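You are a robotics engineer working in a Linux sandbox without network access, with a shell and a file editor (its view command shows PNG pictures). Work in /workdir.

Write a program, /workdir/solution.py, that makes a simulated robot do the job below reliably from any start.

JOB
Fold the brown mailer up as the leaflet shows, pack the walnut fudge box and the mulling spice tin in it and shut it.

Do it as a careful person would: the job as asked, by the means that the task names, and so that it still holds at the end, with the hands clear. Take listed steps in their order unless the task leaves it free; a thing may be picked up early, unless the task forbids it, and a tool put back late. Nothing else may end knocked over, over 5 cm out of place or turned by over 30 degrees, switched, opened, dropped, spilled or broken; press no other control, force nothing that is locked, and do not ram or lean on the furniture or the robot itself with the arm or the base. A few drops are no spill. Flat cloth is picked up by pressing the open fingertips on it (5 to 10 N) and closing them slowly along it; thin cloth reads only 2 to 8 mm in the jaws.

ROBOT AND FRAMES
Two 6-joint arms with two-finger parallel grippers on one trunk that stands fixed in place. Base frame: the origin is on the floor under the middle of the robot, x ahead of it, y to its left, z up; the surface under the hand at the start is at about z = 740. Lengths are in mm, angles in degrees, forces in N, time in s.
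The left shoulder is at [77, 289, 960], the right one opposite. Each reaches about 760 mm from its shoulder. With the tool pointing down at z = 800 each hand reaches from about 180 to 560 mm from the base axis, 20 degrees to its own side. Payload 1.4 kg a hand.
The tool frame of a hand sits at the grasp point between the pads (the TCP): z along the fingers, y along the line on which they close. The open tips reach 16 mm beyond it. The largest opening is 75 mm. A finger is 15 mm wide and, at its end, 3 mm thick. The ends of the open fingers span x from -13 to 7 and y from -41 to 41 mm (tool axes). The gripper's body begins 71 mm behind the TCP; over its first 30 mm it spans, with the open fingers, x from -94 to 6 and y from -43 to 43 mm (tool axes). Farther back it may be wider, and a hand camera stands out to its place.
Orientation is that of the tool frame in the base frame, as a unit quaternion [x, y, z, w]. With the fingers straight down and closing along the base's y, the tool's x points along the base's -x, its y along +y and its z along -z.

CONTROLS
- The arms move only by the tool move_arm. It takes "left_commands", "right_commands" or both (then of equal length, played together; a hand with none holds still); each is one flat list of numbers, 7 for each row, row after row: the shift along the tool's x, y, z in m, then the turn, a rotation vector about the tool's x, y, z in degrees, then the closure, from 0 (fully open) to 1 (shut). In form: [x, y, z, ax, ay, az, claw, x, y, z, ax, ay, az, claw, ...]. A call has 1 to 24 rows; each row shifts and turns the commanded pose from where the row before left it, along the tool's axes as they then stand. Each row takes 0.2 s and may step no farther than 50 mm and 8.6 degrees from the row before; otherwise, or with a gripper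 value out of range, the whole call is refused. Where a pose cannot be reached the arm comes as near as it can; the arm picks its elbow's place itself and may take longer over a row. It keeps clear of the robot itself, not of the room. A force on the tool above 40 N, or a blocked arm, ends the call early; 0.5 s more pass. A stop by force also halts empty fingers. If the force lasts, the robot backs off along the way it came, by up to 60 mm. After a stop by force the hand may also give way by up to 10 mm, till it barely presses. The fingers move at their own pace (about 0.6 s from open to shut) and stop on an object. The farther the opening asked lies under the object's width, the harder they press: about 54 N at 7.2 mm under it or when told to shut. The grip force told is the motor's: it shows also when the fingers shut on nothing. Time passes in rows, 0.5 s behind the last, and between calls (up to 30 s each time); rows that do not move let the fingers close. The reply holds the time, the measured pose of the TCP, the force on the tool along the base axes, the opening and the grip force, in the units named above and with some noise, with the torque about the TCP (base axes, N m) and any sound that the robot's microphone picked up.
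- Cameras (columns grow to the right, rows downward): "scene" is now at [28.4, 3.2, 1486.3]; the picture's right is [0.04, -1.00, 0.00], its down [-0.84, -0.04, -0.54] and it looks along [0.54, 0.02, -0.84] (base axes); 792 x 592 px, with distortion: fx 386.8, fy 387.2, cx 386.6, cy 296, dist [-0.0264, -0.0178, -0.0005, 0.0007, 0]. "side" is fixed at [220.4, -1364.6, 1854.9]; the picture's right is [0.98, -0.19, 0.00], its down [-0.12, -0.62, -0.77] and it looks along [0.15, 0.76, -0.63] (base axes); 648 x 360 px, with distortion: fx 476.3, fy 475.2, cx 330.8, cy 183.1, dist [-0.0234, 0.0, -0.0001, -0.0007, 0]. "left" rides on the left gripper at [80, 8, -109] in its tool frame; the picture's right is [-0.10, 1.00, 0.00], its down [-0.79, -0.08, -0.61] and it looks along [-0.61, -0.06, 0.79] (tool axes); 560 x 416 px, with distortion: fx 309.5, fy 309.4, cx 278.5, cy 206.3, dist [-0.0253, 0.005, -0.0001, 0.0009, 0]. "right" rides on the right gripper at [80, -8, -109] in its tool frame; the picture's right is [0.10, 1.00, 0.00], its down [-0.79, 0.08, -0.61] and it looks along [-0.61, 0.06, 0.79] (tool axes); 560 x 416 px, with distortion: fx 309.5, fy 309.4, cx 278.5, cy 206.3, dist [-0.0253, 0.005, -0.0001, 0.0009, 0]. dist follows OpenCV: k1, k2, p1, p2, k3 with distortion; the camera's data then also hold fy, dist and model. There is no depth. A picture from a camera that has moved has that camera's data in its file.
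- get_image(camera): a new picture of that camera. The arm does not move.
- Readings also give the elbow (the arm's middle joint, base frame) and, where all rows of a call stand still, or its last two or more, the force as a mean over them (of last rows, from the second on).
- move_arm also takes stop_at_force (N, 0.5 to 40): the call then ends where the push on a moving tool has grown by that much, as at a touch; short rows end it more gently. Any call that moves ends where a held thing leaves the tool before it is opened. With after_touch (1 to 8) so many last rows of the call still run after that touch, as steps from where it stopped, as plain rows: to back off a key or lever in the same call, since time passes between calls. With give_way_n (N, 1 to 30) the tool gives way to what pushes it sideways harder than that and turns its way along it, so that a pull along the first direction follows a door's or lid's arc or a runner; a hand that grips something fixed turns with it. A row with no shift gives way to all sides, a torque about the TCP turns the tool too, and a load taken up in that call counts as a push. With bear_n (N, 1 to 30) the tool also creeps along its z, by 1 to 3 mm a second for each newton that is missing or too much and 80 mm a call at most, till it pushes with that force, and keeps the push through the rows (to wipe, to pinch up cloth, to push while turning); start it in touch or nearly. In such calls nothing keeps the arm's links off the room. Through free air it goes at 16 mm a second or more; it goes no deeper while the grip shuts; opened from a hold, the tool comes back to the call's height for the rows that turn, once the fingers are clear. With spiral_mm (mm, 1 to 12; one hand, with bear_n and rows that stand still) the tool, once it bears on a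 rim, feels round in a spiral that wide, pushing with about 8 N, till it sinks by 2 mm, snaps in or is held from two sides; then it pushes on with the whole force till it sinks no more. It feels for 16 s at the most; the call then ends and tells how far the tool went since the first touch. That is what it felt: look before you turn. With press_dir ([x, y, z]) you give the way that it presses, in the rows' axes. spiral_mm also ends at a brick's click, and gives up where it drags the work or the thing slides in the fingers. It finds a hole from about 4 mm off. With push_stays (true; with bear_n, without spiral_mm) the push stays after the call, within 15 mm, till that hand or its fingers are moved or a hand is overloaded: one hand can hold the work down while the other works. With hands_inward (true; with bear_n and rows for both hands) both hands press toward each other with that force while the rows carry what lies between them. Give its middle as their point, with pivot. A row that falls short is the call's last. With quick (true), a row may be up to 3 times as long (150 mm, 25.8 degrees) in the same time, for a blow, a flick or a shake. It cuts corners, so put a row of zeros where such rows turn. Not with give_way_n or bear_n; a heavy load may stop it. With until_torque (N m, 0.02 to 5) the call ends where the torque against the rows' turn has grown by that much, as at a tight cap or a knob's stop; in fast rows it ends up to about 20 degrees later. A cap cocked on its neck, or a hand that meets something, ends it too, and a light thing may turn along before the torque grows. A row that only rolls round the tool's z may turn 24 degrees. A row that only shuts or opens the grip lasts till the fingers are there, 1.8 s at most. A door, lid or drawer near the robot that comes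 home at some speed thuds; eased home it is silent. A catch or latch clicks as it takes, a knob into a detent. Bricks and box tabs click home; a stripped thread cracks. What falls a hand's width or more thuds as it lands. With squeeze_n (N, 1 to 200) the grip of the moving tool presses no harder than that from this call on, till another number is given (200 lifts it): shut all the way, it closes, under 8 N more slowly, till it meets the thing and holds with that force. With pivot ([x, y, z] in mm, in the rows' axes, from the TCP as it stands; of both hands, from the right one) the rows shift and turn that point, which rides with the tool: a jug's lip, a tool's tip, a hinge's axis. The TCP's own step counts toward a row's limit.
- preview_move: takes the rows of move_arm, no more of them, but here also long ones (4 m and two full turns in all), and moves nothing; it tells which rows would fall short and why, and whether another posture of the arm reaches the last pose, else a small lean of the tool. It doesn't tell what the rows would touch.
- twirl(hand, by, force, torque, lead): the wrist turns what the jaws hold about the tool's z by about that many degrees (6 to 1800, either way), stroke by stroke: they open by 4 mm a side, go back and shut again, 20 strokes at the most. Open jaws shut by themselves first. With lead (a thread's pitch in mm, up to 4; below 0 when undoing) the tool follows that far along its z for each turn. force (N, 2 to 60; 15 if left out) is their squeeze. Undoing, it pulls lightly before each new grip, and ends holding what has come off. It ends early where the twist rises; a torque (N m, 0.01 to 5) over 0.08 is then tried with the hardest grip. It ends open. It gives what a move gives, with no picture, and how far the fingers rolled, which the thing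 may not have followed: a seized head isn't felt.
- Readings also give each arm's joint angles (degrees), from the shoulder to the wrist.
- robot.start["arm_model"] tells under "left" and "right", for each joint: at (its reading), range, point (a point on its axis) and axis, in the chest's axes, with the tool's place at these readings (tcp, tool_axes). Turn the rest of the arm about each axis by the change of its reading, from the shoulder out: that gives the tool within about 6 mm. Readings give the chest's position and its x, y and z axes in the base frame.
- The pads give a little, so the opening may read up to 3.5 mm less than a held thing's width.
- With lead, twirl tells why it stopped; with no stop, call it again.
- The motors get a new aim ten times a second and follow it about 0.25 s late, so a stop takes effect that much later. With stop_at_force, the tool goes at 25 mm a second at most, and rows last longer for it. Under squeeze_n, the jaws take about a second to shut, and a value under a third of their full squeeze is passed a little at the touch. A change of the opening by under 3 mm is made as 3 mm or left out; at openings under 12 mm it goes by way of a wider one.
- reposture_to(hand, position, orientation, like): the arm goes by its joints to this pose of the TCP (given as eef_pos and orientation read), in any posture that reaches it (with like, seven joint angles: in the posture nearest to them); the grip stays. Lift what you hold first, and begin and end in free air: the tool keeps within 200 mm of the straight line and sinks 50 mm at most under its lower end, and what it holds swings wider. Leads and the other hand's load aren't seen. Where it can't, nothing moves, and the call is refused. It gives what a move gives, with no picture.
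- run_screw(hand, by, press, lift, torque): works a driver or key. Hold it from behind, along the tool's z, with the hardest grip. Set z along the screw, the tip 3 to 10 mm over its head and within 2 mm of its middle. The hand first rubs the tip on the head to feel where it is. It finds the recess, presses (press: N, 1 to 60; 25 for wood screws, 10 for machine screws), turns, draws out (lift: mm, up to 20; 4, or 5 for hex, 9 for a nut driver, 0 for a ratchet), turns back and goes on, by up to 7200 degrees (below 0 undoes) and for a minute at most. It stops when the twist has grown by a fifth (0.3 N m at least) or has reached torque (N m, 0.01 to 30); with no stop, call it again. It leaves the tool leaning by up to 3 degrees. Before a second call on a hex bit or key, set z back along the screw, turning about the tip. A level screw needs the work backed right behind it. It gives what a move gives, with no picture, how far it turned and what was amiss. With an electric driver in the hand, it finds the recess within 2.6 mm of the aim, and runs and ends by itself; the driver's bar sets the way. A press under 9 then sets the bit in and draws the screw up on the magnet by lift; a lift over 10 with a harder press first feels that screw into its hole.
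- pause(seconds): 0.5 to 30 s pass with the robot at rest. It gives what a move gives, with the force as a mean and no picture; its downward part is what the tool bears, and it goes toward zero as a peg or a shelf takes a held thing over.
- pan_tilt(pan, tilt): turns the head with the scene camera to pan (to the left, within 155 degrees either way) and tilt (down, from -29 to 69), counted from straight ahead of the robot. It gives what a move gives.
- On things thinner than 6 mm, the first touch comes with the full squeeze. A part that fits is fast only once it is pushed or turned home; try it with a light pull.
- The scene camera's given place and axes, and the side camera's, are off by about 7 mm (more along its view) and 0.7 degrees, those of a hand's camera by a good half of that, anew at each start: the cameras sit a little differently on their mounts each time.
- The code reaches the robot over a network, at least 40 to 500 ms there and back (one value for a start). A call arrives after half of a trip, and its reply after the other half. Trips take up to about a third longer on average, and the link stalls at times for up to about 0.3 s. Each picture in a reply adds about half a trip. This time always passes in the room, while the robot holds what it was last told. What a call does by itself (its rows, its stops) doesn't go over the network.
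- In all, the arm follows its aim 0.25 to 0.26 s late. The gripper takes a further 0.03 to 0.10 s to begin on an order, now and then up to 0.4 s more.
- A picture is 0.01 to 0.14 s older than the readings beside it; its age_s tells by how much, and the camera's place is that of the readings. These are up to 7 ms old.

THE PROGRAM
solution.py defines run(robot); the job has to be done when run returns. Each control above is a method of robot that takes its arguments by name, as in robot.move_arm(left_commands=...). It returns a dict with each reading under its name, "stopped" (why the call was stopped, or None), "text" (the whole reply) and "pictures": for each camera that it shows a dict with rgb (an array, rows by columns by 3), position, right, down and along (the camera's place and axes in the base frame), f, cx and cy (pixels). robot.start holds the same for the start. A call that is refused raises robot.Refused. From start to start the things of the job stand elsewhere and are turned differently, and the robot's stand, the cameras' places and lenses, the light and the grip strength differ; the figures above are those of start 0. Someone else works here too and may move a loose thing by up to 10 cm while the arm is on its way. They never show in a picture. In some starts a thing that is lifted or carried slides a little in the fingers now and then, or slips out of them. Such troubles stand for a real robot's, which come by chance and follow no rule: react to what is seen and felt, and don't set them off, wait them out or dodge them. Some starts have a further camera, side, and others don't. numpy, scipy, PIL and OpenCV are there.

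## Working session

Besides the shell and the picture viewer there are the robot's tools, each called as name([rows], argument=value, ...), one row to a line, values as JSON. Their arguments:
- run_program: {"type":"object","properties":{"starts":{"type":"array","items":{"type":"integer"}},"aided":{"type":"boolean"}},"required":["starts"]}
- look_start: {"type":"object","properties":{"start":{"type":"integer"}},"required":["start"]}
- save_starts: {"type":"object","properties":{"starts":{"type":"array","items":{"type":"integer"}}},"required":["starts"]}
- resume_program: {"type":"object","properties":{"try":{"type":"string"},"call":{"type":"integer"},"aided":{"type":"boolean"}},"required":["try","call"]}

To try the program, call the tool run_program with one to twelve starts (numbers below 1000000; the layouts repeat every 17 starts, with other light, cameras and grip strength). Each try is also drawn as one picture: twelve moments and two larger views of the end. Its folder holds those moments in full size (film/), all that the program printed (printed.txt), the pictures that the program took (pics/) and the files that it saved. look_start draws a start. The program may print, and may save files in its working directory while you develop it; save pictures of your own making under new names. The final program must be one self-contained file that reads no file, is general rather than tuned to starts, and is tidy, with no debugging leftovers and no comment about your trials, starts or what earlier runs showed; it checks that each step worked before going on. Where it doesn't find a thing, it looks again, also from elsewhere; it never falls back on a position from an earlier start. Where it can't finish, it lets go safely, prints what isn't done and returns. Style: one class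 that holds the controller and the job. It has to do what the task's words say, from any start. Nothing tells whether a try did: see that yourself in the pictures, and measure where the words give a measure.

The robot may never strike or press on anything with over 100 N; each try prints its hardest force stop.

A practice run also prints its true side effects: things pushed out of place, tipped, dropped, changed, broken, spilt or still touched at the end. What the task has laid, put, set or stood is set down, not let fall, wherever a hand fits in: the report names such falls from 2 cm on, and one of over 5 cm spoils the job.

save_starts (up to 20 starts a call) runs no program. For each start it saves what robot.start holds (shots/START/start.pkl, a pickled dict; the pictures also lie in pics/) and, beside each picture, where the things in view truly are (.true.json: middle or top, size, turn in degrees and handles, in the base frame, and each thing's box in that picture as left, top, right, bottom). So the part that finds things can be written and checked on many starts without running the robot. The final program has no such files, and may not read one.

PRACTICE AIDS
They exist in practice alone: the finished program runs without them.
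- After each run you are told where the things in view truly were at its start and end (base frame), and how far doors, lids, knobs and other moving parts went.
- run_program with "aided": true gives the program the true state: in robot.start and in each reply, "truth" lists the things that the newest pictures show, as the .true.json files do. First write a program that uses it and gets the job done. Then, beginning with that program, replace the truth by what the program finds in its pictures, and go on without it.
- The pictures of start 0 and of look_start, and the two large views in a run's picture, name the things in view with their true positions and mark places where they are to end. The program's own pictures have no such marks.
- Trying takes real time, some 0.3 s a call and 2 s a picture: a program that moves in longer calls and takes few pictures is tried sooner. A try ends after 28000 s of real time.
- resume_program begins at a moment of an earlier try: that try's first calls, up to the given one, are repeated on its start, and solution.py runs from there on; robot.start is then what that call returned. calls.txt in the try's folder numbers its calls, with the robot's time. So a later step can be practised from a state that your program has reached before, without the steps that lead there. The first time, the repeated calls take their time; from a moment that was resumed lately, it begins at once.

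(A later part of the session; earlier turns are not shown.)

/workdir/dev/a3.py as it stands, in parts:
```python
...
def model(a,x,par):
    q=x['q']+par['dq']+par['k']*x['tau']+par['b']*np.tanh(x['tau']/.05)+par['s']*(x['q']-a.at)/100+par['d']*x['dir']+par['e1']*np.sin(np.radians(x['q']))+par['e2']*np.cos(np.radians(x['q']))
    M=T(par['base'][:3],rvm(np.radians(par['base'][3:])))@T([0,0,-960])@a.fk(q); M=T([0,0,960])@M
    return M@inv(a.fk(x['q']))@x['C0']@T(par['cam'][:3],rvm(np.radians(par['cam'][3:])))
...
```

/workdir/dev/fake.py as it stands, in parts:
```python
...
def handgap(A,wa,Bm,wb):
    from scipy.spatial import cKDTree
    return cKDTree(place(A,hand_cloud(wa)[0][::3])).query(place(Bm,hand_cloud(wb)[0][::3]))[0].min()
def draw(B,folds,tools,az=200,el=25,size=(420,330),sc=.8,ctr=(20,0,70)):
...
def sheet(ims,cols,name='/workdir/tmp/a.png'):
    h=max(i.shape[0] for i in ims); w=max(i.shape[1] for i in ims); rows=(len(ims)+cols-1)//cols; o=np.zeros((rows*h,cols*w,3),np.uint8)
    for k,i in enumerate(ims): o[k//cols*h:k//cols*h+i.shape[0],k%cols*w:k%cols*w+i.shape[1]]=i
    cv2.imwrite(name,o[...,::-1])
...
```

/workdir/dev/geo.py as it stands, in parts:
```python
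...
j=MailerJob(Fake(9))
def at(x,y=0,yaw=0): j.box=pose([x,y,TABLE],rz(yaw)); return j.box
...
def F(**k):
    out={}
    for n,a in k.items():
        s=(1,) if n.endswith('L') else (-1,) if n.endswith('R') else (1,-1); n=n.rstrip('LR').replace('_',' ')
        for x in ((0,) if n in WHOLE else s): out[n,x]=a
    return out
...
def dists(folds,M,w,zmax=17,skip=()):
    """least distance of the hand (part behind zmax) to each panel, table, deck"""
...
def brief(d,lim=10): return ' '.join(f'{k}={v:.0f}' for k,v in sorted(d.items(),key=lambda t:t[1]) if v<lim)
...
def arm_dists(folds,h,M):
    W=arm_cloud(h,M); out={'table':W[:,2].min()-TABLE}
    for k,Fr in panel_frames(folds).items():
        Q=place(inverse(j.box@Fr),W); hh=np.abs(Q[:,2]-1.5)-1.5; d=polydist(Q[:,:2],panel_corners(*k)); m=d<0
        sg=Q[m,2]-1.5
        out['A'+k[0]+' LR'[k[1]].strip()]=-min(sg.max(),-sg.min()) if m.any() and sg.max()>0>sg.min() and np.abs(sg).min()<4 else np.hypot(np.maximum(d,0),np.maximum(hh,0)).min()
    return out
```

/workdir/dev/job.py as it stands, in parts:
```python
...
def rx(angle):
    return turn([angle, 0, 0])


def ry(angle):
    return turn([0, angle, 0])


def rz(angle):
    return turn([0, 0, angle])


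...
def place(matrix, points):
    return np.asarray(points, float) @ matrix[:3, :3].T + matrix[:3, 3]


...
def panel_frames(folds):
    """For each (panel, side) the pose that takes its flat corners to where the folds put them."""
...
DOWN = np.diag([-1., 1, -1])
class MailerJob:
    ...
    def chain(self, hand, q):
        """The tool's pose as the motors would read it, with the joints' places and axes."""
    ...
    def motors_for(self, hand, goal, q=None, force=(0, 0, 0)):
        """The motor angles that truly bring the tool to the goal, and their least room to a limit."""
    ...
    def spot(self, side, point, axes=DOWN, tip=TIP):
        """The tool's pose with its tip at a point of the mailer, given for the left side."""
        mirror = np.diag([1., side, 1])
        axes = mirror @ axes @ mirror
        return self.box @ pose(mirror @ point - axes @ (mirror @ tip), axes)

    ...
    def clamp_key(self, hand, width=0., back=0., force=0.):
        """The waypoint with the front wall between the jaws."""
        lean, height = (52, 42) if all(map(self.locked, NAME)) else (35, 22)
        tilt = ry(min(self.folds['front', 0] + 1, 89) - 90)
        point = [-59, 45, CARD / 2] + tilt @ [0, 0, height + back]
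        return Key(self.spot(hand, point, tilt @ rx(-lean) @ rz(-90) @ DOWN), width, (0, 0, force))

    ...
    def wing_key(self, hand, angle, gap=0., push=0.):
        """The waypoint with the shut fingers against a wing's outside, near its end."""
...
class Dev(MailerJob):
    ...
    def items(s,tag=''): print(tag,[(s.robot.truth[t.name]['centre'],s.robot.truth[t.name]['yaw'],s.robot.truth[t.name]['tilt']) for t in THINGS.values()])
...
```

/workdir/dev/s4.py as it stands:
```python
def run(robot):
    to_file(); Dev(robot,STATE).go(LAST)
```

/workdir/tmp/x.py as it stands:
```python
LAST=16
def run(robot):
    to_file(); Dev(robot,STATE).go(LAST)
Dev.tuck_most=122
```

```bash
cd /workdir; cat dev/harness.py dev/full.py dev/mk.sh dev/go.sh; ls dev; ls runs | tail -30
```

```text
# ======================================================================== DEV
import pickle, base64, time, zlib
np.set_printoptions(precision=1, suppress=True, linewidth=170)
say=print
def to_file():
    f=open('log.txt','w'); globals()['print']=lambda *a,**k: say(*a,**k,file=f,flush=True)
class Spy:
    def __init__(s, robot, n=0):
        s.t=0; s.r=robot; s.start=robot.start; s.n=n; s.truth={}; s.seen=[]; s.Refused=robot.Refused; s.note(robot.start)
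    def note(s,r):
        for t in r.get('truth') or []: s.truth[t['name'].replace('brown mailer ','')]=t
        s.seen=[t['name'].replace('brown mailer ','') for t in r.get('truth') or []]; s.t=r.get('time_s',getattr(s,'t',0))
    def __getattr__(s,name):
        def call(**kw):
            r=getattr(s.r,name)(**kw); s.n+=1; s.note(r)
            odd=[l for l in r['text'].split('\n') if l and not any(l.startswith(x) for x in ('time_s','left_','right_','chest','head','left joints','right joints'))]
            odd=[re.sub(r'\(the readings.*|; the commanded.*|the force on the tool passed its limit','',l) for l in odd if not l.startswith('stops so far')]
            if odd and name!='get_image': print('  [%d]'%s.n,' | '.join(odd)[:200])
            return r
        return call
class Dev(MailerJob):
    def __init__(s, robot, state=None):
        s.pics=[]
        if state is None: MailerJob.__init__(s, Spy(robot))
        else:
            d=pickle.loads(zlib.decompress(base64.b64decode(state))); s.robot=Spy(robot,d.pop('_n')); s.robot.truth={**d.pop('_truth'),**s.robot.truth}; s.stowed=set(); s.things={}; s.heard=''; s.folds={}; s.__dict__.update(d); s.key={h:Key(*k) for h,k in s.key.items()}; s.reply=robot.start
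    def mark(s,name):
        s.hold([LEFT],1)
        d={k:v for k,v in s.__dict__.items() if k not in('robot','reply','pics') and not k.startswith('dbg')}; d['key']={h:tuple(k) for h,k in s.key.items()}; d['_n']=s.robot.n; d['_truth']=s.robot.truth
        open(f'state_{name}.txt','w').write(base64.b64encode(zlib.compress(pickle.dumps(d))).decode()); print(f'== {name}: call {s.robot.n} t={s.robot.t} cpu={time.process_time():.0f}')
    def look(s,hand=None):
        p=MailerJob.look(s,hand); s.pics.append({**{k:v for k,v in p.items() if k not in('light','tint','red','brown','pale')},'n':s.robot.n,'hand':hand,'box':s.box,'truth':dict(s.robot.truth),'seen':s.robot.seen,'tools':{h:(s.where(h),s.opening(h)) for h in NAME},'q':{h:s.motors(h) for h in NAME}}); return p
    def dump(s): pickle.dump(s.pics,open('pics.pkl','wb'))
    def show(s,h,tag=''):
        W=inverse(s.box)@s.where(h); K=inverse(s.box)@s.key[h].pose
        print(f'{s.robot.n} {tag} {NAME[h][0]} tip',place(W,TIP),'err',place(W,TIP)-place(K,TIP),'rot',turn_of(W[:3,:3]@K[:3,:3].T),'F',s.felt(h),'w',s.opening(h),'g',s.reply[NAME[h]+'_grasp_force'])
    def angles(s,tag=''):
        ab=lambda n:''.join(w[0] for w in n.split()) if ' ' in n else n
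        m=s.robot.truth.get('brown mailer'); last=s.__dict__.setdefault('dbg_last',{}); out=[]
        b=np.array([*m['centre'][:2],m['yaw']+90,m['tilt']])
        if 'box' not in last or np.abs(b-last['box']).max()>=2: last['box']=b; out.append('box'+str(b.round().astype(int).tolist()))
        for n,t in sorted(s.robot.truth.items()):
            if 'now' in t and n in s.robot.seen and abs(t['now']-last.get(n,0))>=2: last[n]=t['now']; out.append(f"{ab(n)}={t['now']:.0f}")
        print(s.robot.n,tag,' '.join(out),end=' ')
    def true_box(s):
        if type(s.robot.r).__name__=='Fake' and s.box is not None: return s.box
        m=s.robot.truth['brown mailer']; return pose([m['centre'][0],m['centre'][1],TABLE],rz(m['yaw']+90))
    def true_things(s):
        for h,t in THINGS.items():
            m=s.robot.truth[t.name]; s.things[h]=pose([*m['centre'][:2],TABLE],rz(m['yaw']))
    def items(s,tag=''): print(tag,[(s.robot.truth[t.name]['centre'],s.robot.truth[t.name]['yaw'],s.robot.truth[t.name]['tilt']) for t in THINGS.values()])
    def dbg(s,tag,hands=(LEFT,RIGHT)):
        if s.has_truth(): s.angles(tag)
        else: print(s.robot.n,tag,end='')
        B=inverse(getattr(s,'world',np.eye(4))@s.true_box() if s.has_truth() else s.box)
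        print('|',' '.join(f"{NAME[h][0]}"+'/'.join(str([round(x) if i<2 else round(x,1) for i,x in enumerate(place(B@s.where(h),[5,k*(s.opening(h)/2+1.2),16]).tolist())]) for k in ((1,-1) if s.opening(h)>8 else (0,)))+f" F{s.felt(h).round().astype(int).tolist()} w{s.opening(h):.0f} g{s.reply[NAME[h]+'_grasp_force']:.0f}" for h in hands).replace(', ',','))
    def dbg_drift(s,h,after=False):
        if not after: s.dbg_was=s.reading(h); return
        d=twist_of(inverse(s.dbg_was)@s.reading(h)); e=twist_of(inverse(s.command[h])@s.reading(h))
        if np.linalg.norm(d[:3])>3 or np.linalg.norm(d[3:])>1 or np.linalg.norm(e[:3])>7: print('   drift',NAME[h],d.round(1).tolist(),'left',round(np.linalg.norm(e[:3]),1))
    def dbg_note(s,t): print('  ',t)
    def has_truth(s): return 'brown mailer' in s.robot.truth
    def dbg_off(s,box):
        if not s.has_truth(): return ''
        T=s.true_box()
        if not hasattr(s,'world'): s.world=pose((box[:3,3]-T[:3,3]))
        return 'off'+str(twist_of(inverse(s.world@T)@box)[[0,1,5]])
    def dbg_survey(s,p,fitted,share):
        f=' '.join(f"{''.join(w[0] for w in k[0].split()) if ' ' in k[0] else k[0]}{' LR'[k[1]].strip()}={v:.0f}" for k,v in s.folds.items() if abs(v)>=1 and k[0] not in('top','inner'))
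        new=[w for w in f.split() if w not in getattr(s,'dbg_f','').split()]; s.dbg_f=f
        if s.has_truth(): s.angles('true')
        print(f'survey {share:.2f} {s.dbg_off(s.box)}',*new)
    def dbg_thing(s,h,at,clear):
        t=s.robot.truth.get(THINGS[h].name); e=''
        if t and hasattr(s,'world'): e=twist_of(inverse(s.world@on_table(*t['centre'][:2],t['yaw']))@at)[[0,1,5]]; e[2]=(e[2]+90)%180-90; e=f"off{e} z{t['centre'][2]} tilt{t['tilt']}"
        print(f'   thing {NAME[h]} {at[:2,3]} clear {clear:.2f} {e}')
    def attempt(s,name,action,check):
        print('##',name); t=s.robot.t; s.tries=0
        def act():
            s.tries+=1
            if s.tries>s.most: raise SystemExit
            action()
        MailerJob.attempt(s,name,act,check); s.done+=1; s.log.append(f"{s.done}:{s.tries}"); s.mark(str(s.done))
    def go(s,last=99,most=3):
        s.most=most; s.dbg_most=getattr(s,'tuck_most',None) or (112,122,132)[int(s.model[LEFT]['at'][0]*10)%3]
        try:
            if not hasattr(s,'done'): s.done=0; s.log=[]; s.park(); s.find_blank(); print('blank',s.box[:2,3],twist_of(s.scene_fix),s.dbg_off(s.box))
            for step in s.steps()[s.done:last]: s.attempt(*step)
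        except Stuck as e: print('STUCK',e)
        except SystemExit: print('GAVE UP')
        except Exception: import traceback; say(traceback.format_exc()[-600:])
        s.dump(); print('LOG',' '.join(s.log),'t',s.robot.t); say('LOG',' '.join(x for x in s.log if not x.endswith(':1')),'done',s.done,'t',s.robot.t)
def run(robot):
    to_file(); Dev(robot,STATE).go()
#!/bin/bash
# usage: mk.sh experiment.py [state file]
cd /workdir; cat src/[0-8]*.py dev/harness.py > solution.py
if [ -n "$2" ]; then echo "STATE='$(cat $2)'" >> solution.py; else echo "STATE=None" >> solution.py; fi
cat $1 >> solution.py; cat src/[0-8]*.py dev/harness.py > dev/job.py; python3 -c "import ast;ast.parse(open('solution.py').read())"
#!/bin/bash
# go.sh RUNsSTART STATE LAST : build for a resume, and tell the call number
d=$(ls -d /workdir/runs/${1/s/_start}); (echo "LAST=$3"; cat /workdir/dev/s4.py; [ -n "$4" ] && echo "$4") > /workdir/tmp/x.py
/workdir/dev/mk.sh tmp/x.py $d/state_$2.txt; echo $(basename $d) $(grep -h "^== $2:" $d/log.txt $d/printed.txt 2>/dev/null)
a1.py
a2.py
a3.py
a4.py
a5.py
a6.py
a7.py
a8.py
a9.py
dry.py
e10.py
e11.py
e12.py
e13.py
e14.py
e15.py
e16.py
e17.py
e18.py
e19.py
e2.py
e20.py
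e21.py
e22.py
e23.py
e24.py
e25.py
e26.py
e27.py
e28.py
e29.py
e3.py
e30.py
e31.py
e32.py
e33.py
e4.py
e5.py
e6.py
e7.py
e8.py
e9.py
ed.py
fake.py
fit.py
full.py
geo.py
go.sh
harness.py
job.py
lg.py
lib.py
mk.sh
p10.py
p2.py
p3.py
p4.py
p5.py
p6.py
p7.py
p8.py
p9.py
patch1.py
pp.py
s4.py
sheet.py
t1.py
t10.py
t11.py
t12.py
t13.py
t14.py
t15.py
t16.py
t17.py
t18.py
t2.py
t20.py
t3.py
t4.py
t5.py
t6.py
t7.py
t8.py
t9.py
v1.py
v2.py
v3.py
v4.py
v5.py
v6.py
v7.py
vis.py
w1.py
w2.py
x1.py
x2.py
052_start9
053_start9
054_start4
055_start4
056_start4
057_start4
058_start4
059_start4
060_start4
061_start0
061_start11
061_start12
061_start14
061_start15
061_start8
062_start12
063_start12
064_start1
064_start10
064_start13
064_start2
064_start3
064_start5
064_start6
064_start7
065_start1
066_start1
067_start1
068_start1
069_start5
```

```bash
cd /workdir; cat dev/geo.py; cat dev/s4.py; cat dev/ed.py; cat dev/lg.py; grep -n "^def \|^class \|    def " dev/fake.py
```

```text
from fake import *
j=MailerJob(Fake(9))
def at(x,y=0,yaw=0): j.box=pose([x,y,TABLE],rz(yaw)); return j.box
def room(hand,M,q=None):
    best=(-99,None)
    for q0 in ([q] if q is not None else [None]):
        q_,r=j.motors_for(hand,M,q0)
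        if r>best[0] or best[1] is None: best=(r,q_)
    return best
def F(**k):
    out={}
    for n,a in k.items():
        s=(1,) if n.endswith('L') else (-1,) if n.endswith('R') else (1,-1); n=n.rstrip('LR').replace('_',' ')
        for x in ((0,) if n in WHOLE else s): out[n,x]=a
    return out
from scipy.optimize import minimize
_s={}
def cloud(w):
    w=round(w)
    if w not in _s:
        P,L=hand_cloud(w); _,i=np.unique(np.round(P/np.where(P[:,2:]>-25,2.,5.)),axis=0,return_index=True); _s[w]=P[i]
    return _s[w]
def dists(folds,M,w,zmax=17,skip=()):
    """least distance of the hand (part behind zmax) to each panel, table, deck"""
    P=cloud(w); P=P[P[:,2]<zmax]; W=place(M,P); out={'table':W[:,2].min()-TABLE,'deck':(np.maximum(W[:,0]-170,W[:,2]-900)-10).min()}
    for k,Fr in panel_frames(folds).items():
        if k[0] in skip: continue
        Q=place(inverse(j.box@Fr),W); h=np.abs(Q[:,2]-1.5)-1.5; c=panel_corners(*k); m=(h<20)&(Q[:,:2]>c.min(0)-20).all(1)&(Q[:,:2]<c.max(0)+20).all(1)
        if m.any():
            d=polydist(Q[m,:2],c); h=h[m]; out[k[0]+' LR'[k[1]].strip()]=np.where((d<0)&(h<0),np.maximum(d,h)-np.minimum(-d,8),np.hypot(np.maximum(d,0),np.maximum(h,0))).min()
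    return out
def brief(d,lim=10): return ' '.join(f'{k}={v:.0f}' for k,v in sorted(d.items(),key=lambda t:t[1]) if v<lim)
def cyl(p,a,lo,hi,r):
    x=unit(np.cross(a,[.3,.5,.8])); y=np.cross(a,x); t=np.linspace(0,6.28,20)
    return np.vstack([p+a*s+k*r*(np.outer(np.cos(t),x)+np.outer(np.sin(t),y)) for s in np.linspace(lo,hi,int((hi-lo)/8)+2) for k in (1,.5)])
def arm_cloud(h,M):
    q,_=j.motors_for(h,M); _,P,A=j.chain(h,q); d=P[3]-P[2]
    return np.vstack([cyl(P[4],A[4]*np.sign((P[4]-P[5])@A[4]),0,60,33),cyl(P[3],A[3],-35,35,33),cyl(P[2],unit(d),0,np.linalg.norm(d),32)])
def arm_dists(folds,h,M):
    W=arm_cloud(h,M); out={'table':W[:,2].min()-TABLE}
    for k,Fr in panel_frames(folds).items():
        Q=place(inverse(j.box@Fr),W); hh=np.abs(Q[:,2]-1.5)-1.5; d=polydist(Q[:,:2],panel_corners(*k)); m=d<0
        sg=Q[m,2]-1.5
        out['A'+k[0]+' LR'[k[1]].strip()]=-min(sg.max(),-sg.min()) if m.any() and sg.max()>0>sg.min() and np.abs(sg).min()<4 else np.hypot(np.maximum(d,0),np.maximum(hh,0)).min()
    return out
def run(robot):
    to_file(); Dev(robot,STATE).go(LAST)
"""helpers for edits: sub(path, old, new, ...), cut(path, from, to, new), add(path, text); failures are reported, not fatal"""
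import os; os.chdir('/workdir')
def P(p): return p if '/' in p else [f'src/{f}' for f in os.listdir('src') if f.startswith(p)][0]
def sub(path, *pairs):
    path=P(path); s=open(path).read()
    for a,b in zip(pairs[::2],pairs[1::2]):
        if s.count(a)!=1: print('!! NO MATCH',s.count(a),path,repr(a[:90])); continue
        s=s.replace(a,b)
    open(path,'w').write(s)
def cut(path,a,b,new):
    path=P(path); s=open(path).read()
    try: i=s.index(a); k=s.index(b,i+1) if b else len(s)
    except ValueError: print('!! NO CUT',path,repr(a[:60]),b); return
    open(path,'w').write(s[:i]+new+s[k:])
def add(path,text): open(P(path),'a').write(text)
"""lg.py RUN_START from-step to-step : print a part of the log"""
import sys,glob,re,os
d=glob.glob(f'/workdir/runs/{sys.argv[1].replace("s","_start")}')[0]; f=d+'/log.txt'
L=[l for l in open(f if os.path.exists(f) else d+'/printed.txt').read().split('\n') if not re.fullmatch(r'\s*\[\d+\] stops so far.*N',l)]
a,b=int(sys.argv[2]),int(sys.argv[3]); step=None; pat=sys.argv[4] if len(sys.argv)>4 else ''
ends=[int(m[1]) for l in L if (m:=re.match(r'== (\d+):',l))]; step=ends[0] if ends else a
for l in L:
    if a<=step<=b and re.search(pat,l): print(re.sub(r'\.0\b','',re.sub(r' \(bw~[^)]*\)| l[iw][wt]=1\b| r[iw][wt]=1\b| [lr]lw=-\d+|stops so far.*?N','',l)).replace(', ',',')[:230])
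    if m:=re.match(r'== (\d+):',l): step=int(m[1])+1
4:def boxpts(x,y,z): return np.array([[a,b,c] for a in x for b in y for c in z],float)
5:def hand_parts(w):
17:def hand_cloud(w):
27:def polydist(P,c):
32:def clear(B,folds,M,w,lim=8):
34:    def rec(n,d):
42:def handgap(A,wa,Bm,wb):
45:def draw(B,folds,tools,az=200,el=25,size=(420,330),sc=.8,ctr=(20,0,70)):
61:def sheet(ims,cols,name='/workdir/tmp/a.png'):
65:class Refused(Exception): pass
66:class Fake:
68:    def __init__(s,n=9,state=None):
75:    def reply(s):
81:    def move_arm(s,left_commands=None,right_commands=None,**kw):
90:    def reposture_to(s,**kw): s.t+=1; return s.reply()
91:    def pause(s,seconds): return s.reply()
92:    def get_image(s,camera):
```

```bash
cd /workdir; sed -n 1,64p dev/fake.py; cat > dev/y1.py <<'EOF'
from geo import *
# clamp on the tuck: how far can it roll, by box pose and lean
for h in (1,):
  for x,y,yaw in [(370,0,0),(370,-80,0),(450,0,0),(450,-80,0),(370,0,25),(450,0,25),(450,-60,25),(500,0,25),(370,-80,25),(330,-80,25)]:
    at(x,y,yaw); out=[]
    for lean in (55,65,75,85,90):
        q=None; ok=[]
        for A in range(0,181,6):
            fr=panel_frames({('back',0):90,('tuck',0):A})['tuck',0]
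            M=j.spot(h,place(fr,[277,45,0]),ry(-A)@rx(-lean)@rz(-90)@DOWN)
            q,r=j.motors_for(h,M,q if ok and ok[-1][1]>0 else None); ok.append((A,r))
        good=[a for a,r in ok if r>4]
        out.append(f"{lean}:{good[0]}-{good[-1]}({len(good)})" if good else f"{lean}:none")
    print(x,y,yaw,' '.join(out))
EOF
cd dev; python3 y1.py
```

```text
import sys; sys.path.insert(0,'/workdir/dev')
from job import *
from scipy.spatial import ConvexHull
def boxpts(x,y,z): return np.array([[a,b,c] for a in x for b in y for c in z],float)
def hand_parts(w):
    parts=[]
    for s in(1,-1):
        sec=[(16,-3,6,2.5),(0,-15,6,5),(-20,-35,6,10),(-35,-50,6,18),(-52,-94,6,28),(-66,-94,6,28)]
        for a,b in zip(sec,sec[1:]):
            parts.append(('f%+d'%s,np.vstack([boxpts([x0,x1],[s*w/2,s*min(w/2+t,max(52,w/2+18))],[z]) for z,x0,x1,t in(a,b)])))
    parts.append(('rail',boxpts([-94,6],[-52,52],[-66,-100])))
    t=np.linspace(0,6.28,10); parts.append(('motor',np.array([[-44+31*np.cos(a),31*np.sin(a),z] for a in t for z in(-100,-190)])))
    parts.append(('wrist',boxpts([-80,-8],[-40,40],[-190,-275])))
    parts.append(('cam',boxpts([69,91],[-19,19],[-98,-122]))); parts.append(('stalk',np.vstack([boxpts([70,80],[-6,6],[-112,-120]),boxpts([-15,-5],[-6,6],[-135,-145])])))
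    return parts
_c={}
def hand_cloud(w):
    w=round(w)
    if w not in _c:
        P=[];L=[]
        for n,p in hand_parts(w):
            for tri in ConvexHull(p).simplices:
                a,b,c=p[tri]; k=int(max(np.linalg.norm(b-a),np.linalg.norm(c-a),np.linalg.norm(c-b))/(2.5 if n[0]=='f' else 6))+1
                g=np.array([(i/k,j/k) for i in range(k+1) for j in range(k+1-i)]); q=a+g[:,:1]*(b-a)+g[:,1:]*(c-a); P.append(q); L+=[n]*len(q)
        P=np.vstack(P); _,i=np.unique(np.round(P/1.5),axis=0,return_index=True); _c[w]=(P[i],np.array(L)[i])
    return _c[w]
def polydist(P,c):
    d=np.full(len(P),1e9); ins=np.ones(len(P),bool); sg=np.sign(np.sum(c[:,0]*np.roll(c[:,1],-1)-c[:,1]*np.roll(c[:,0],-1)))
    for a,b in zip(c,np.roll(c,-1,0)):
        e=b-a; t=np.clip((P-a)@e/(e@e),0,1); d=np.minimum(d,np.linalg.norm(P-a-t[:,None]*e,axis=1)); ins&=sg*(e[0]*(P[:,1]-a[1])-e[1]*(P[:,0]-a[0]))>=0
    return np.where(ins,-d,d)
def clear(B,folds,M,w,lim=8):
    P,L=hand_cloud(w); W=place(M,P); out={}
    def rec(n,d):
        i=d.argmin()
        if d[i]<lim: out[n]=(round(float(d[i]),1),f'{L[i]}@{P[i,2]:.0f}' if L[i][0]=='f' else str(L[i]))
    rec('table',W[:,2]-TABLE); rec('deck',np.maximum(W[:,0]-152,W[:,2]-895)-10)
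    for k,Fr in panel_frames(folds).items():
        Q=place(inverse(B@Fr),W); d=polydist(Q[:,:2],panel_corners(*k)); h=np.abs(Q[:,2]-1.5)-1.5
        rec(k[0]+' LR'[k[1]].strip(),np.where((d<0)&(h<0),np.maximum(d,h),np.hypot(np.maximum(d,0),np.maximum(h,0))))
    return out
def handgap(A,wa,Bm,wb):
    from scipy.spatial import cKDTree
    return cKDTree(place(A,hand_cloud(wa)[0][::3])).query(place(Bm,hand_cloud(wb)[0][::3]))[0].min()
def draw(B,folds,tools,az=200,el=25,size=(420,330),sc=.8,ctr=(20,0,70)):
    a,e=np.radians([az,el]); d=np.array([np.cos(a)*np.cos(e),np.sin(a)*np.cos(e),np.sin(e)]); r=unit(np.cross([0,0,1],d)); u=np.cross(d,r)
    im=np.full((size[1],size[0],3),235,np.uint8); zb=np.full(im.shape[:2],-1e9); faces=[]
    for k,Fr in panel_frames(folds).items():
        c=panel_corners(*k); faces.append((place(Fr,np.c_[c,np.full(len(c),1.5)]),np.array([215,170,110]),1))
    for (M,w),col in zip(tools,([90,110,200],[90,180,110])):
        for n,p in hand_parts(w):
            for t in ConvexHull(p).simplices: faces.append((place(inverse(B)@M,p[t]),np.array(col),0))
    gy,gx=np.mgrid[:size[1],:size[0]]
    for f,col,ed in faces:
        q=np.c_[(f-ctr)@r*sc+size[0]/2,-(f-ctr)@u*sc+size[1]/2]; n=np.cross(f[1]-f[0],f[-1]-f[0]); n/=np.linalg.norm(n)+1e-9
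        m=np.zeros(im.shape[:2],np.uint8); cv2.fillPoly(m,[np.round(q).astype(np.int32)],1)
        if ed: cv2.polylines(m,[np.round(q).astype(np.int32)],True,2)
        c=np.linalg.lstsq(np.c_[q,np.ones(len(q))],f@d,rcond=None)[0]; ok=m>0; z=np.full(m.shape,-1e9); z[ok]=np.clip(c[0]*gx[ok]+c[1]*gy[ok]+c[2],(f@d).min(),(f@d).max()); ok&=z>zb
        zb[ok]=z[ok]; im[ok]=col*(.55+.45*abs(n@unit([.3,.5,.8]))); im[ok&(m==2)]=40
    return im
def sheet(ims,cols,name='/workdir/tmp/a.png'):
    h=max(i.shape[0] for i in ims); w=max(i.shape[1] for i in ims); rows=(len(ims)+cols-1)//cols; o=np.zeros((rows*h,cols*w,3),np.uint8)
    for k,i in enumerate(ims): o[k//cols*h:k//cols*h+i.shape[0],k%cols*w:k%cols*w+i.shape[1]]=i
    cv2.imwrite(name,o[...,::-1])
370 0 0 55:0-78(14) 65:0-72(13) 75:0-72(13) 85:0-72(13) 90:0-60(11)
370 -80 0 55:0-78(14) 65:0-78(14) 75:0-78(14) 85:0-72(13) 90:0-66(12)
450 0 0 55:0-78(14) 65:0-84(15) 75:0-84(15) 85:0-84(15) 90:0-96(17)
450 -80 0 55:0-84(15) 65:0-84(15) 75:0-90(16) 85:0-96(17) 90:0-114(20)
370 0 25 55:0-78(14) 65:0-72(13) 75:0-66(12) 85:0-54(10) 90:0-36(7)
450 0 25 55:0-78(14) 65:0-78(14) 75:0-72(13) 85:0-66(12) 90:0-60(11)
450 -60 25 55:0-84(15) 65:0-84(15) 75:0-78(14) 85:0-72(13) 90:0-66(12)
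500 0 25 55:0-84(15) 65:0-84(15) 75:0-78(14) 85:0-78(14) 90:0-78(14)
370 -80 25 55:0-84(15) 65:0-78(14) 75:0-72(13) 85:0-60(11) 90:0-48(9)
330 -80 25 55:0-84(15) 65:0-78(14) 75:0-72(13) 85:0-54(10) 90:0-42(8)
```

```bash
cd /workdir; cat > dev/y1.py <<'EOF'
from geo import *
h=1
print(j.model[1]['range'].tolist())
for x,y,yaw,lean in [(370,0,0,55),(370,0,0,75),(450,-80,0,85)]:
    at(x,y,yaw); q=None
    for A in range(0,131,20):
        fr=panel_frames({('back',0):90,('tuck',0):A})['tuck',0]
        M=j.spot(h,place(fr,[277,45,0]),ry(-A)@rx(-lean)@rz(-90)@DOWN)
        q,r=j.motors_for(h,M,q); P=j.chain(h,q)[1]
        print(x,y,lean,A,q.round(),round(r),P[2].round(),P[3].round())
for x,y,yaw in [(370,0,-15),(450,0,-15),(450,-80,-15),(450,-80,-8),(480,-60,0),(480,-100,0),(420,-120,0)]:
    at(x,y,yaw); out=[]
    for lean in (55,65,75,85,90):
        q=None; ok=[]
        for A in range(0,181,6):
            fr=panel_frames({('back',0):90,('tuck',0):A})['tuck',0]
            M=j.spot(h,place(fr,[277,45,0]),ry(-A)@rx(-lean)@rz(-90)@DOWN)
            q,r=j.motors_for(h,M,q if ok and ok[-1][1]>0 else None); ok.append((A,r))
        good=[a for a,r in ok if r>4]
        out.append(f"{lean}:{good[0]}-{good[-1]}({len(good)})" if good else f"{lean}:none")
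    print(x,y,yaw,' '.join(out))
EOF
cd dev; python3 y1.py
```

```text
[[-148.0, 173.0], [-88.0, 118.0], [2.0, 175.0], [-88.0, 88.0], [2.0, 178.0], [-118.0, 118.0]]
370 0 55 0 [ 19.  21.  92.  41.  39. -58.] 37 [ 168.  262. 1206.] [ 403.  179. 1165.]
370 0 55 20 [ 23.   6. 116.  15.  47. -60.] 45 [ 104.  281. 1222.] [ 324.  188. 1142.]
370 0 55 40 [ 27.  -3. 137. -12.  56. -65.] 38 [  66.  297. 1224.] [ 260.  197. 1096.]
370 0 55 60 [ 32.  -1. 154. -45.  64. -73.] 21 [  75.  291. 1224.] [ 215.  205. 1033.]
370 0 55 80 [ 35.  21. 163. -88.  69. -84.] 0 [ 156.  234. 1206.] [190. 210. 957.]
370 0 55 100 [  35.   54.  174. -100.   69.  -96.] -99 [ 253.  167. 1114.] [134. 249. 907.]
370 0 55 120 [-120.  125.  160.  -18.   32.  -70.] -99 [-56. 504. 807.] [ 69. 285. 813.]
370 0 75 0 [ 14.  19. 110.   9.  20. -47.] 18 [ 163.  275. 1209.] [ 385.  221. 1102.]
370 0 75 20 [ 15.  11. 126. -12.  25. -53.] 23 [ 126.  282. 1220.] [ 330.  225. 1082.]
370 0 75 40 [ 17.   7. 141. -34.  29. -62.] 27 [ 110.  284. 1222.] [ 284.  230. 1047.]
370 0 75 60 [ 19.  12. 152. -60.  33. -72.] 23 [ 131.  275. 1218.] [ 250.  233. 1000.]
370 0 75 80 [ 21.  27. 157. -90.  35. -84.] -2 [ 193.  250. 1194.] [232. 235. 946.]
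370 0 75 100 [  21.   47.  156. -100.   35.  -96.] -99 [ 260.  224. 1139.] [222. 239. 890.]
370 0 75 120 [  19.   66.  159. -100.   33. -108.] -99 [ 305.  213. 1069.] [185. 256. 852.]
450 -80 85 0 [ 19.  40.  94. -30.  20. -14.] 18 [ 239.  238. 1162.] [ 445.  166. 1035.]
450 -80 85 20 [ 21.  35. 105. -39.  23. -31.] 21 [ 220.  239. 1176.] [ 410.  168. 1026.]
450 -80 85 40 [ 22.  33. 115. -50.  26. -48.] 24 [ 212.  238. 1181.] [ 379.  170. 1005.]
450 -80 85 60 [ 23.  35. 122. -62.  28. -64.] 26 [ 218.  232. 1176.] [356. 172. 974.]
450 -80 85 80 [ 24.  41. 125. -75.  29. -81.] 13 [ 236.  221. 1159.] [343. 173. 936.]
450 -80 85 100 [ 24.  49. 124. -85.  29. -98.] 3 [ 261.  210. 1132.] [342. 173. 896.]
450 -80 85 120 [  24.   58.  118.  -92.   28. -115.] -4 [ 284.  202. 1099.] [353. 172. 859.]
370 0 -15 55:0-78(14) 65:0-78(14) 75:0-84(15) 85:none 90:none
450 0 -15 55:6-84(14) 65:6-84(14) 75:12-90(14) 85:none 90:none
450 -80 -15 55:12-90(14) 65:6-90(15) 75:6-96(16) 85:0-102(18) 90:none
450 -80 -8 55:6-84(14) 65:0-90(16) 75:0-90(16) 85:0-102(18) 90:0-114(20)
480 -60 0 55:0-84(15) 65:0-90(16) 75:0-90(16) 85:0-102(18) 90:0-114(20)
480 -100 0 55:6-90(15) 65:0-90(16) 75:0-96(17) 85:0-114(20) 90:0-114(20)
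420 -120 0 55:0-84(15) 65:0-84(15) 75:0-84(15) 85:0-90(16) 90:0-108(19)
```

```bash
cd /workdir; cat > dev/y1.py <<'EOF'
from geo import *
h=1
for x,y,yaw in [(370,0,0),(400,0,0),(430,0,0),(400,-50,0),(450,-60,0),(400,0,15),(400,0,-15)]:
    at(x,y,yaw); out=[]
    for lean in (35,45,55,65,75,85):
        q=None; ok=[]
        for A in range(180,-1,-6):
            fr=panel_frames({('back',0):90,('tuck',0):A})['tuck',0]
            M=j.spot(h,place(fr,[272,50,0]),ry(-A)@rx(-lean)@rz(90)@DOWN)
            q,r=j.motors_for(h,M,q if ok and ok[-1][1]>0 else np.array([20,30,110,-20,40,90.])); ok.append((A,r))
        good=[a for a,r in ok if r>4]
        out.append(f"{lean}:{good[-1]}-{good[0]}({len(good)})" if good else f"{lean}:none")
    print(x,y,yaw,' '.join(out))
for x,y,yaw,lean in [(400,0,0,55),(400,0,0,70)]:
    at(x,y,yaw); q=np.array([20,30,110,20,40,110.])
    for A in range(0,131,20):
        fr=panel_frames({('back',0):90,('tuck',0):A})['tuck',0]
        M=j.spot(h,place(fr,[272,50,0]),ry(-A)@rx(-lean)@rz(90)@DOWN)
        q,r=j.motors_for(h,M,q); P=j.chain(h,q)[1]
        print(x,y,lean,A,q.round(),round(r),P[2].round(),P[3].round())
EOF
cd dev; python3 y1.py
```

```text
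370 0 0 35:0-78(14) 45:0-78(14) 55:0-78(14) 65:0-78(14) 75:36-84(9) 85:60-90(6)
400 0 0 35:0-78(14) 45:0-78(14) 55:0-78(14) 65:0-84(15) 75:30-90(11) 85:54-102(9)
430 0 0 35:0-78(14) 45:0-84(15) 55:0-84(15) 65:0-90(16) 75:24-96(13) 85:54-114(11)
400 -50 0 35:36-78(8) 45:30-78(9) 55:30-84(10) 65:42-84(8) 75:48-90(8) 85:60-114(10)
450 -60 0 35:24-84(11) 45:24-84(11) 55:30-90(11) 65:36-96(11) 75:48-102(10) 85:60-150(16)
400 0 15 35:60-78(4) 45:54-78(5) 55:54-72(4) 65:54-72(4) 75:60-72(3) 85:66-72(2)
400 0 -15 35:0-84(15) 45:0-84(15) 55:0-90(16) 65:0-90(16) 75:0-96(17) 85:none
400 0 55 0 [ 11.  31.  94.  40.  36. 108.] 10 [ 214.  271. 1186.] [ 444.  228. 1092.]
400 0 55 20 [ 12.  22. 113.  12.  40. 107.] 11 [ 175.  276. 1205.] [ 387.  232. 1076.]
400 0 55 40 [ 13.  17. 128. -17.  44. 104.] 14 [ 156.  278. 1212.] [ 339.  237. 1044.]
400 0 55 60 [ 14.  20. 140. -47.  47.  99.] 19 [ 168.  274. 1208.] [305. 240. 998.]
400 0 55 80 [ 14.  31. 145. -79.  49.  93.] 9 [ 212.  261. 1186.] [286. 242. 945.]
400 0 55 100 [  14.   47.  143. -100.   49.   87.] -99 [ 266.  247. 1141.] [283. 243. 889.]
400 0 55 120 [  14.   61.  140. -100.   47.   81.] -99 [ 304.  240. 1087.] [273. 248. 837.]
400 0 70 0 [  9.  34. 103.  20.  22. 115.] 3 [ 225.  274. 1179.] [ 433.  241. 1040.]
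400 0 70 20 [  9.  29. 115.  -4.  25. 112.] 6 [ 207.  275. 1190.] [ 396.  244. 1026.]
400 0 70 40 [ 10.  28. 125. -28.  27. 107.] 11 [ 202.  275. 1193.] [ 365.  247. 1002.]
400 0 70 60 [ 10.  31. 131. -52.  29. 101.] 17 [ 214.  272. 1186.] [343. 248. 971.]
400 0 70 80 [ 11.  38. 134. -75.  30.  94.] 13 [ 238.  267. 1169.] [332. 250. 935.]
400 0 70 100 [ 11.  46. 133. -96.  31.  87.] -8 [ 268.  261. 1142.] [331. 250. 898.]
400 0 70 120 [  10.   55.  128. -100.   29.   80.] -99 [ 293.  257. 1110.] [337. 249. 862.]
```

```bash
cd /workdir; cat > dev/y1.py <<'EOF'
from geo import *
h=1
def key(A,L,lean=90,r=33,v=50):
    fr=panel_frames({('back',0):90,('lid',0):L,('tuck',0):A-L})['tuck',0]
    return j.spot(h,place(fr,[236+r,v,1.5]),ry(-A)@rx(-lean)@rz(-90)@DOWN)
for x,y,yaw in [(400,-80,0),(420,-60,0),(420,-90,0),(440,-60,0),(440,-90,0),(460,-60,0),(440,-60,-5),(440,-90,-5)]:
    at(x,y,yaw); q=None; out=[]
    for A,L in (0,0),(50,-5),(100,-10),(106,-10),(112,-10):
        q,r=j.motors_for(h,key(A,L),q); out.append(f"{A}:{q[3:].round().astype(int).tolist()}")
    print(x,y,yaw,*out)
at(440,-80,0)
fo=F(front=90,back=90,front_ear=90,back_ear=90,outer=90,top=90,inner=90)
j.folds.update(fo)
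H=j.clamp_key(-1).pose; print('holder room',j.motors_for(-1,H)[1], j.motors_for(-1,j.clamp_key(-1,34,110).pose)[1])
ims=[]
for A,L,w in (0,0,40),(0,0,3),(30,-3,3),(60,-6,3),(106,-10,3),(70,-5,36):
    f={**fo,('lid',0):L,('tuck',0):A-L}; M=key(A,L)
    print(A,brief(dists(f,M,w,skip=('tuck',)),25),'|',brief(arm_dists(f,1,M),25),'hands',round(handgap(M,w,H,3)))
    if w==3 and A in(0,106): ims.append(draw(j.box,f,[(M,w),(H,3)],az=150,el=20,sc=.8,ctr=(20,40,120)))
for a in (-10,60,160): print('wing',a,j.motors_for(1,j.wing_key(1,a).pose)[1])
sheet(ims,2)
EOF
cd dev; python3 y1.py
```

```text
400 -80 0 0:[-60, 20, 1] 50:[-72, 23, -50] 100:[-85, 23, -100] 106:[-86, 23, -106] 112:[-87, 23, -112]
420 -60 0 0:[-58, 17, 0] 50:[-70, 19, -50] 100:[-83, 19, -100] 106:[-84, 19, -106] 112:[-84, 19, -112]
420 -90 0 0:[-57, 21, 1] 50:[-69, 23, -50] 100:[-81, 24, -100] 106:[-82, 23, -106] 112:[-82, 23, -112]
440 -60 0 0:[-56, 16, 0] 50:[-67, 18, -50] 100:[-79, 18, -100] 106:[-80, 18, -106] 112:[-81, 18, -112]
440 -90 0 0:[-54, 20, 1] 50:[-66, 22, -50] 100:[-77, 22, -100] 106:[-78, 22, -106] 112:[-79, 22, -112]
460 -60 0 0:[-53, 16, 0] 50:[-65, 17, -50] 100:[-76, 18, -100] 106:[-77, 18, -106] 112:[-77, 17, -112]
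440 -60 -5 0:[-53, 11, 1] 50:[-65, 13, -49] 100:[-76, 13, -99] 106:[-77, 13, -105] 112:[-77, 13, -111]
440 -90 -5 0:[-51, 15, 1] 50:[-63, 16, -49] 100:[-74, 17, -99] 106:[-75, 16, -105] 112:[-75, 16, -111]
holder room 36.98651842104921 36.98169017178081
0  |  hands 119
0  |  hands 127
30  |  hands 122
60  |  hands 116
106 wingL=-8 lid=17 |  hands 117
70  |  hands 110
wing -10 29.540865996009664
wing 60 40.12383562823142
wing 160 40.698658308675775
```

View /workdir/tmp/a.png

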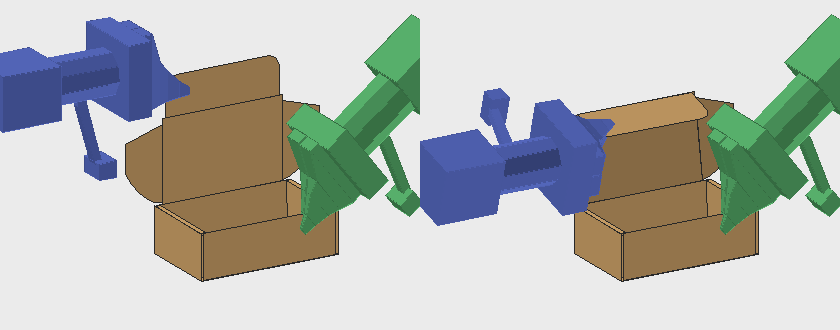

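```bash
cd /workdir; python3 dev/lg.py 069s5 14 16 | cut -c1-200 | tail -42; ls runs/069_start5 runs/069_start5/film; python3 - <<'EOF'
import pickle,base64,zlib
d=pickle.loads(zlib.decompress(base64.b64decode(open('/workdir/runs/069_start5/state_15.txt').read())))
print({k:v.get('now') for k,v in d['_truth'].items() if 'now' in v})
EOF
```

```text
411 dwelt  | l[55,58,126.5] F[-3,12,7] w0 g38
412 loose box[391,-3,2,0] llw=3 lid=17 | l[32,171,132] F[-2,-1,0] w0 g38
421 true  survey 0.95 off[ 3.  -0.7 -0.3] front=89 back=89 lid=24 tuck=35 feL=88 feR=88 beL=88 beR=88 outerL=90 outerR=90 wingL=-10
   steady w=2.7 share 0.74 shift [ 1.1 -1.   0. ] off[ 2.1 -1.7 -0.3]
433 wing box[393,-3,1,0] liw=86 llw=161 lwt=93 lid=9 tf=18 | l[29,41,112] F[1,0,-2] w0 g38
434 dwelt  | l[29,41,112] F[1,0,-2] w0 g38
435 loose llw=94 | l[5,172,115.1] F[-1,-1,-1] w0 g37
444 true  survey 0.89 off[ 2.6 -1.2 -0. ] lid=12 tuck=50 wingL=95
== 14: call 445 t=910 cpu=11
## fold the right wing
   steady w=2.7 share 0.76 shift [ 1.3  0.8 -0.3] off[ 1.9 -0.4 -0.3]
457 wing box[395,1,1,0] lid=29 rlw=32 | r[56,-62,121.2] F[3,-11,2] w0 g0
458 dwelt lid=26 rlw=40 | r[57,-63,121.2] F[3,-11,2] w0 g0
459 loose box[386,-5,-2,0] llw=92 lid=18 rlw=20 | r[29,-171,125.4] F[-1,1,-2] w0 g0
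468 true box[390,-4,-1,0] survey 0.89 off[ 3.  -0.9  0.2] lid=18 wingR=20
   steady w=2.7 share 0.80 shift [ 1.   0.6 -0.4] off[ 2.1 -0.3 -0.2]
480 wing box[393,-3,0,0] lid=7 rlw=159 | r[30,-45,115] F[-2,-1,0] w0 g0
481 dwelt  | r[30,-45,115] F[-2,-1,0] w0 g0
482 loose rlw=94 | r[4,-174,119.8] F[0,0,-1] w0 g0
491 true  survey 0.96 off[ 2.4 -0.9  0.6] lid=12 wingR=95
== 15: call 492 t=1010 cpu=21
## shut the lid
497 top lid=13 | r[-7,-93,66.3]/[-7,-103,58.7] F[1,-2,19] w10 g5
501 22/80 lid=21 tf=86 | l[49,-30,169.4]/[-28,-31,162] F[1,-2,3] w75 g1 r[-8,-94,66]/[-8,-104,58.4] F[0,-1,18] w10 g6
502 42/103 lid=32 tf=114 | l[42,-29,143]/[-32,-31,120.3] F[1,-1,3] w75 g0 r[-8,-94,65.5]/[-8,-104,58] F[-4,-2,18] w10 g5
504 48/114 lid=26 tf=49 | l[24,-31,129.3]/[-24,-32,110.2] F[5,-1,1] w50 g4 r[-8,-94,65.4]/[-9,-104,57.9] F[-4,-2,19] w10 g4
  [505] stopped in row 2 (left hand): the held thing left the tool
  [506] stopped in row 4 (left hand): the held thing left the tool
507 68/112 box[389,-3,1,0] lid=29 tf=65 | l[24,-34,115.2]/[-21,-33,89.6] F[-2,8,18] w50 g14 r[-7,-93,65]/[-7,-104,57.3] F[-4,-2,21] w11 g5
508 77/102 lid=24 tf=67 | l[27,-34,112.2]/[-19,-32,89.7] F[0,6,22] w49 g51 r[-7,-92,65.4]/[-8,-103,57.7] F[0,0,20] w11 g6
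509 83 tf=69 | l[31,-35,105.3]/[-29,-32,87.6] F[7,-2,23] w60 g48 r[-7,-92,65.4]/[-8,-103,57.7] F[0,-1,20] w11 g6
510 shut  | l[29,-36,101.1]/[-29,-33,81.6] F[2,5,36] w60 g47 r[-7,-92,65.3]/[-8,-103,57.6] F[0,0,20] w11 g6
514 off box[378,-6,-2,0] lid=20 | l[31,-35,108.2]/[-26,-33,91.9] F[7,1,20] w57 g54
  [516] stopped in row 1 (left hand): the held thing left the tool
520 true box[270,19,7,0] llw=76 tf=47 survey 0.60 off[-12.8  -1.2   0.4]
525 true  survey 0.23 off[ -13.2 -108.   -37.3] lid=30
525 true  survey 0.44 off[-100.4 -304.2   -7.4] lid=90 tuck=90
530 true  survey 0.36 off[52.4 69.5  0.3] lid=40 tuck=50
530 true  survey 0.36 off[52.4 69.5  0.3]
STUCK the mailer is not in sight
LOG 1:1 2:1 3:1 4:1 5:2 6:1 7:1 8:1 9:1 10:1 11:1 12:2 13:1 14:2 15:2 t 1088

runs/069_start5:
calls.txt
film
film.png
log.txt
pics
pics.pkl
printed.txt
solution.py
state_14.txt
state_15.txt

runs/069_start5/film:
00_0s.png
01_65s.png
02_106s.png
03_177s.png
04_284s.png
05_394s.png
06_609s.png
07_785s.png
08_865s.png
09_923s.png
10_972s.png
11_1088s.png
{'right front ear': 89.5, 'left front ear': 89.5, 'right outer wall': 89.6, 'right wall top': 93.7, 'right inner wall': 85.6, 'front wall': 89.6, 'right back ear': 89.5, 'left outer wall': 89.6, 'left wall top': 92.8, 'left inner wall': 86.5, 'back wall': 89.2, 'right lid wing': 93.6, 'left back ear': 89.5, 'left lid wing': 90.8, 'lid': 12.9, 'tuck flap': 18.5}
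```

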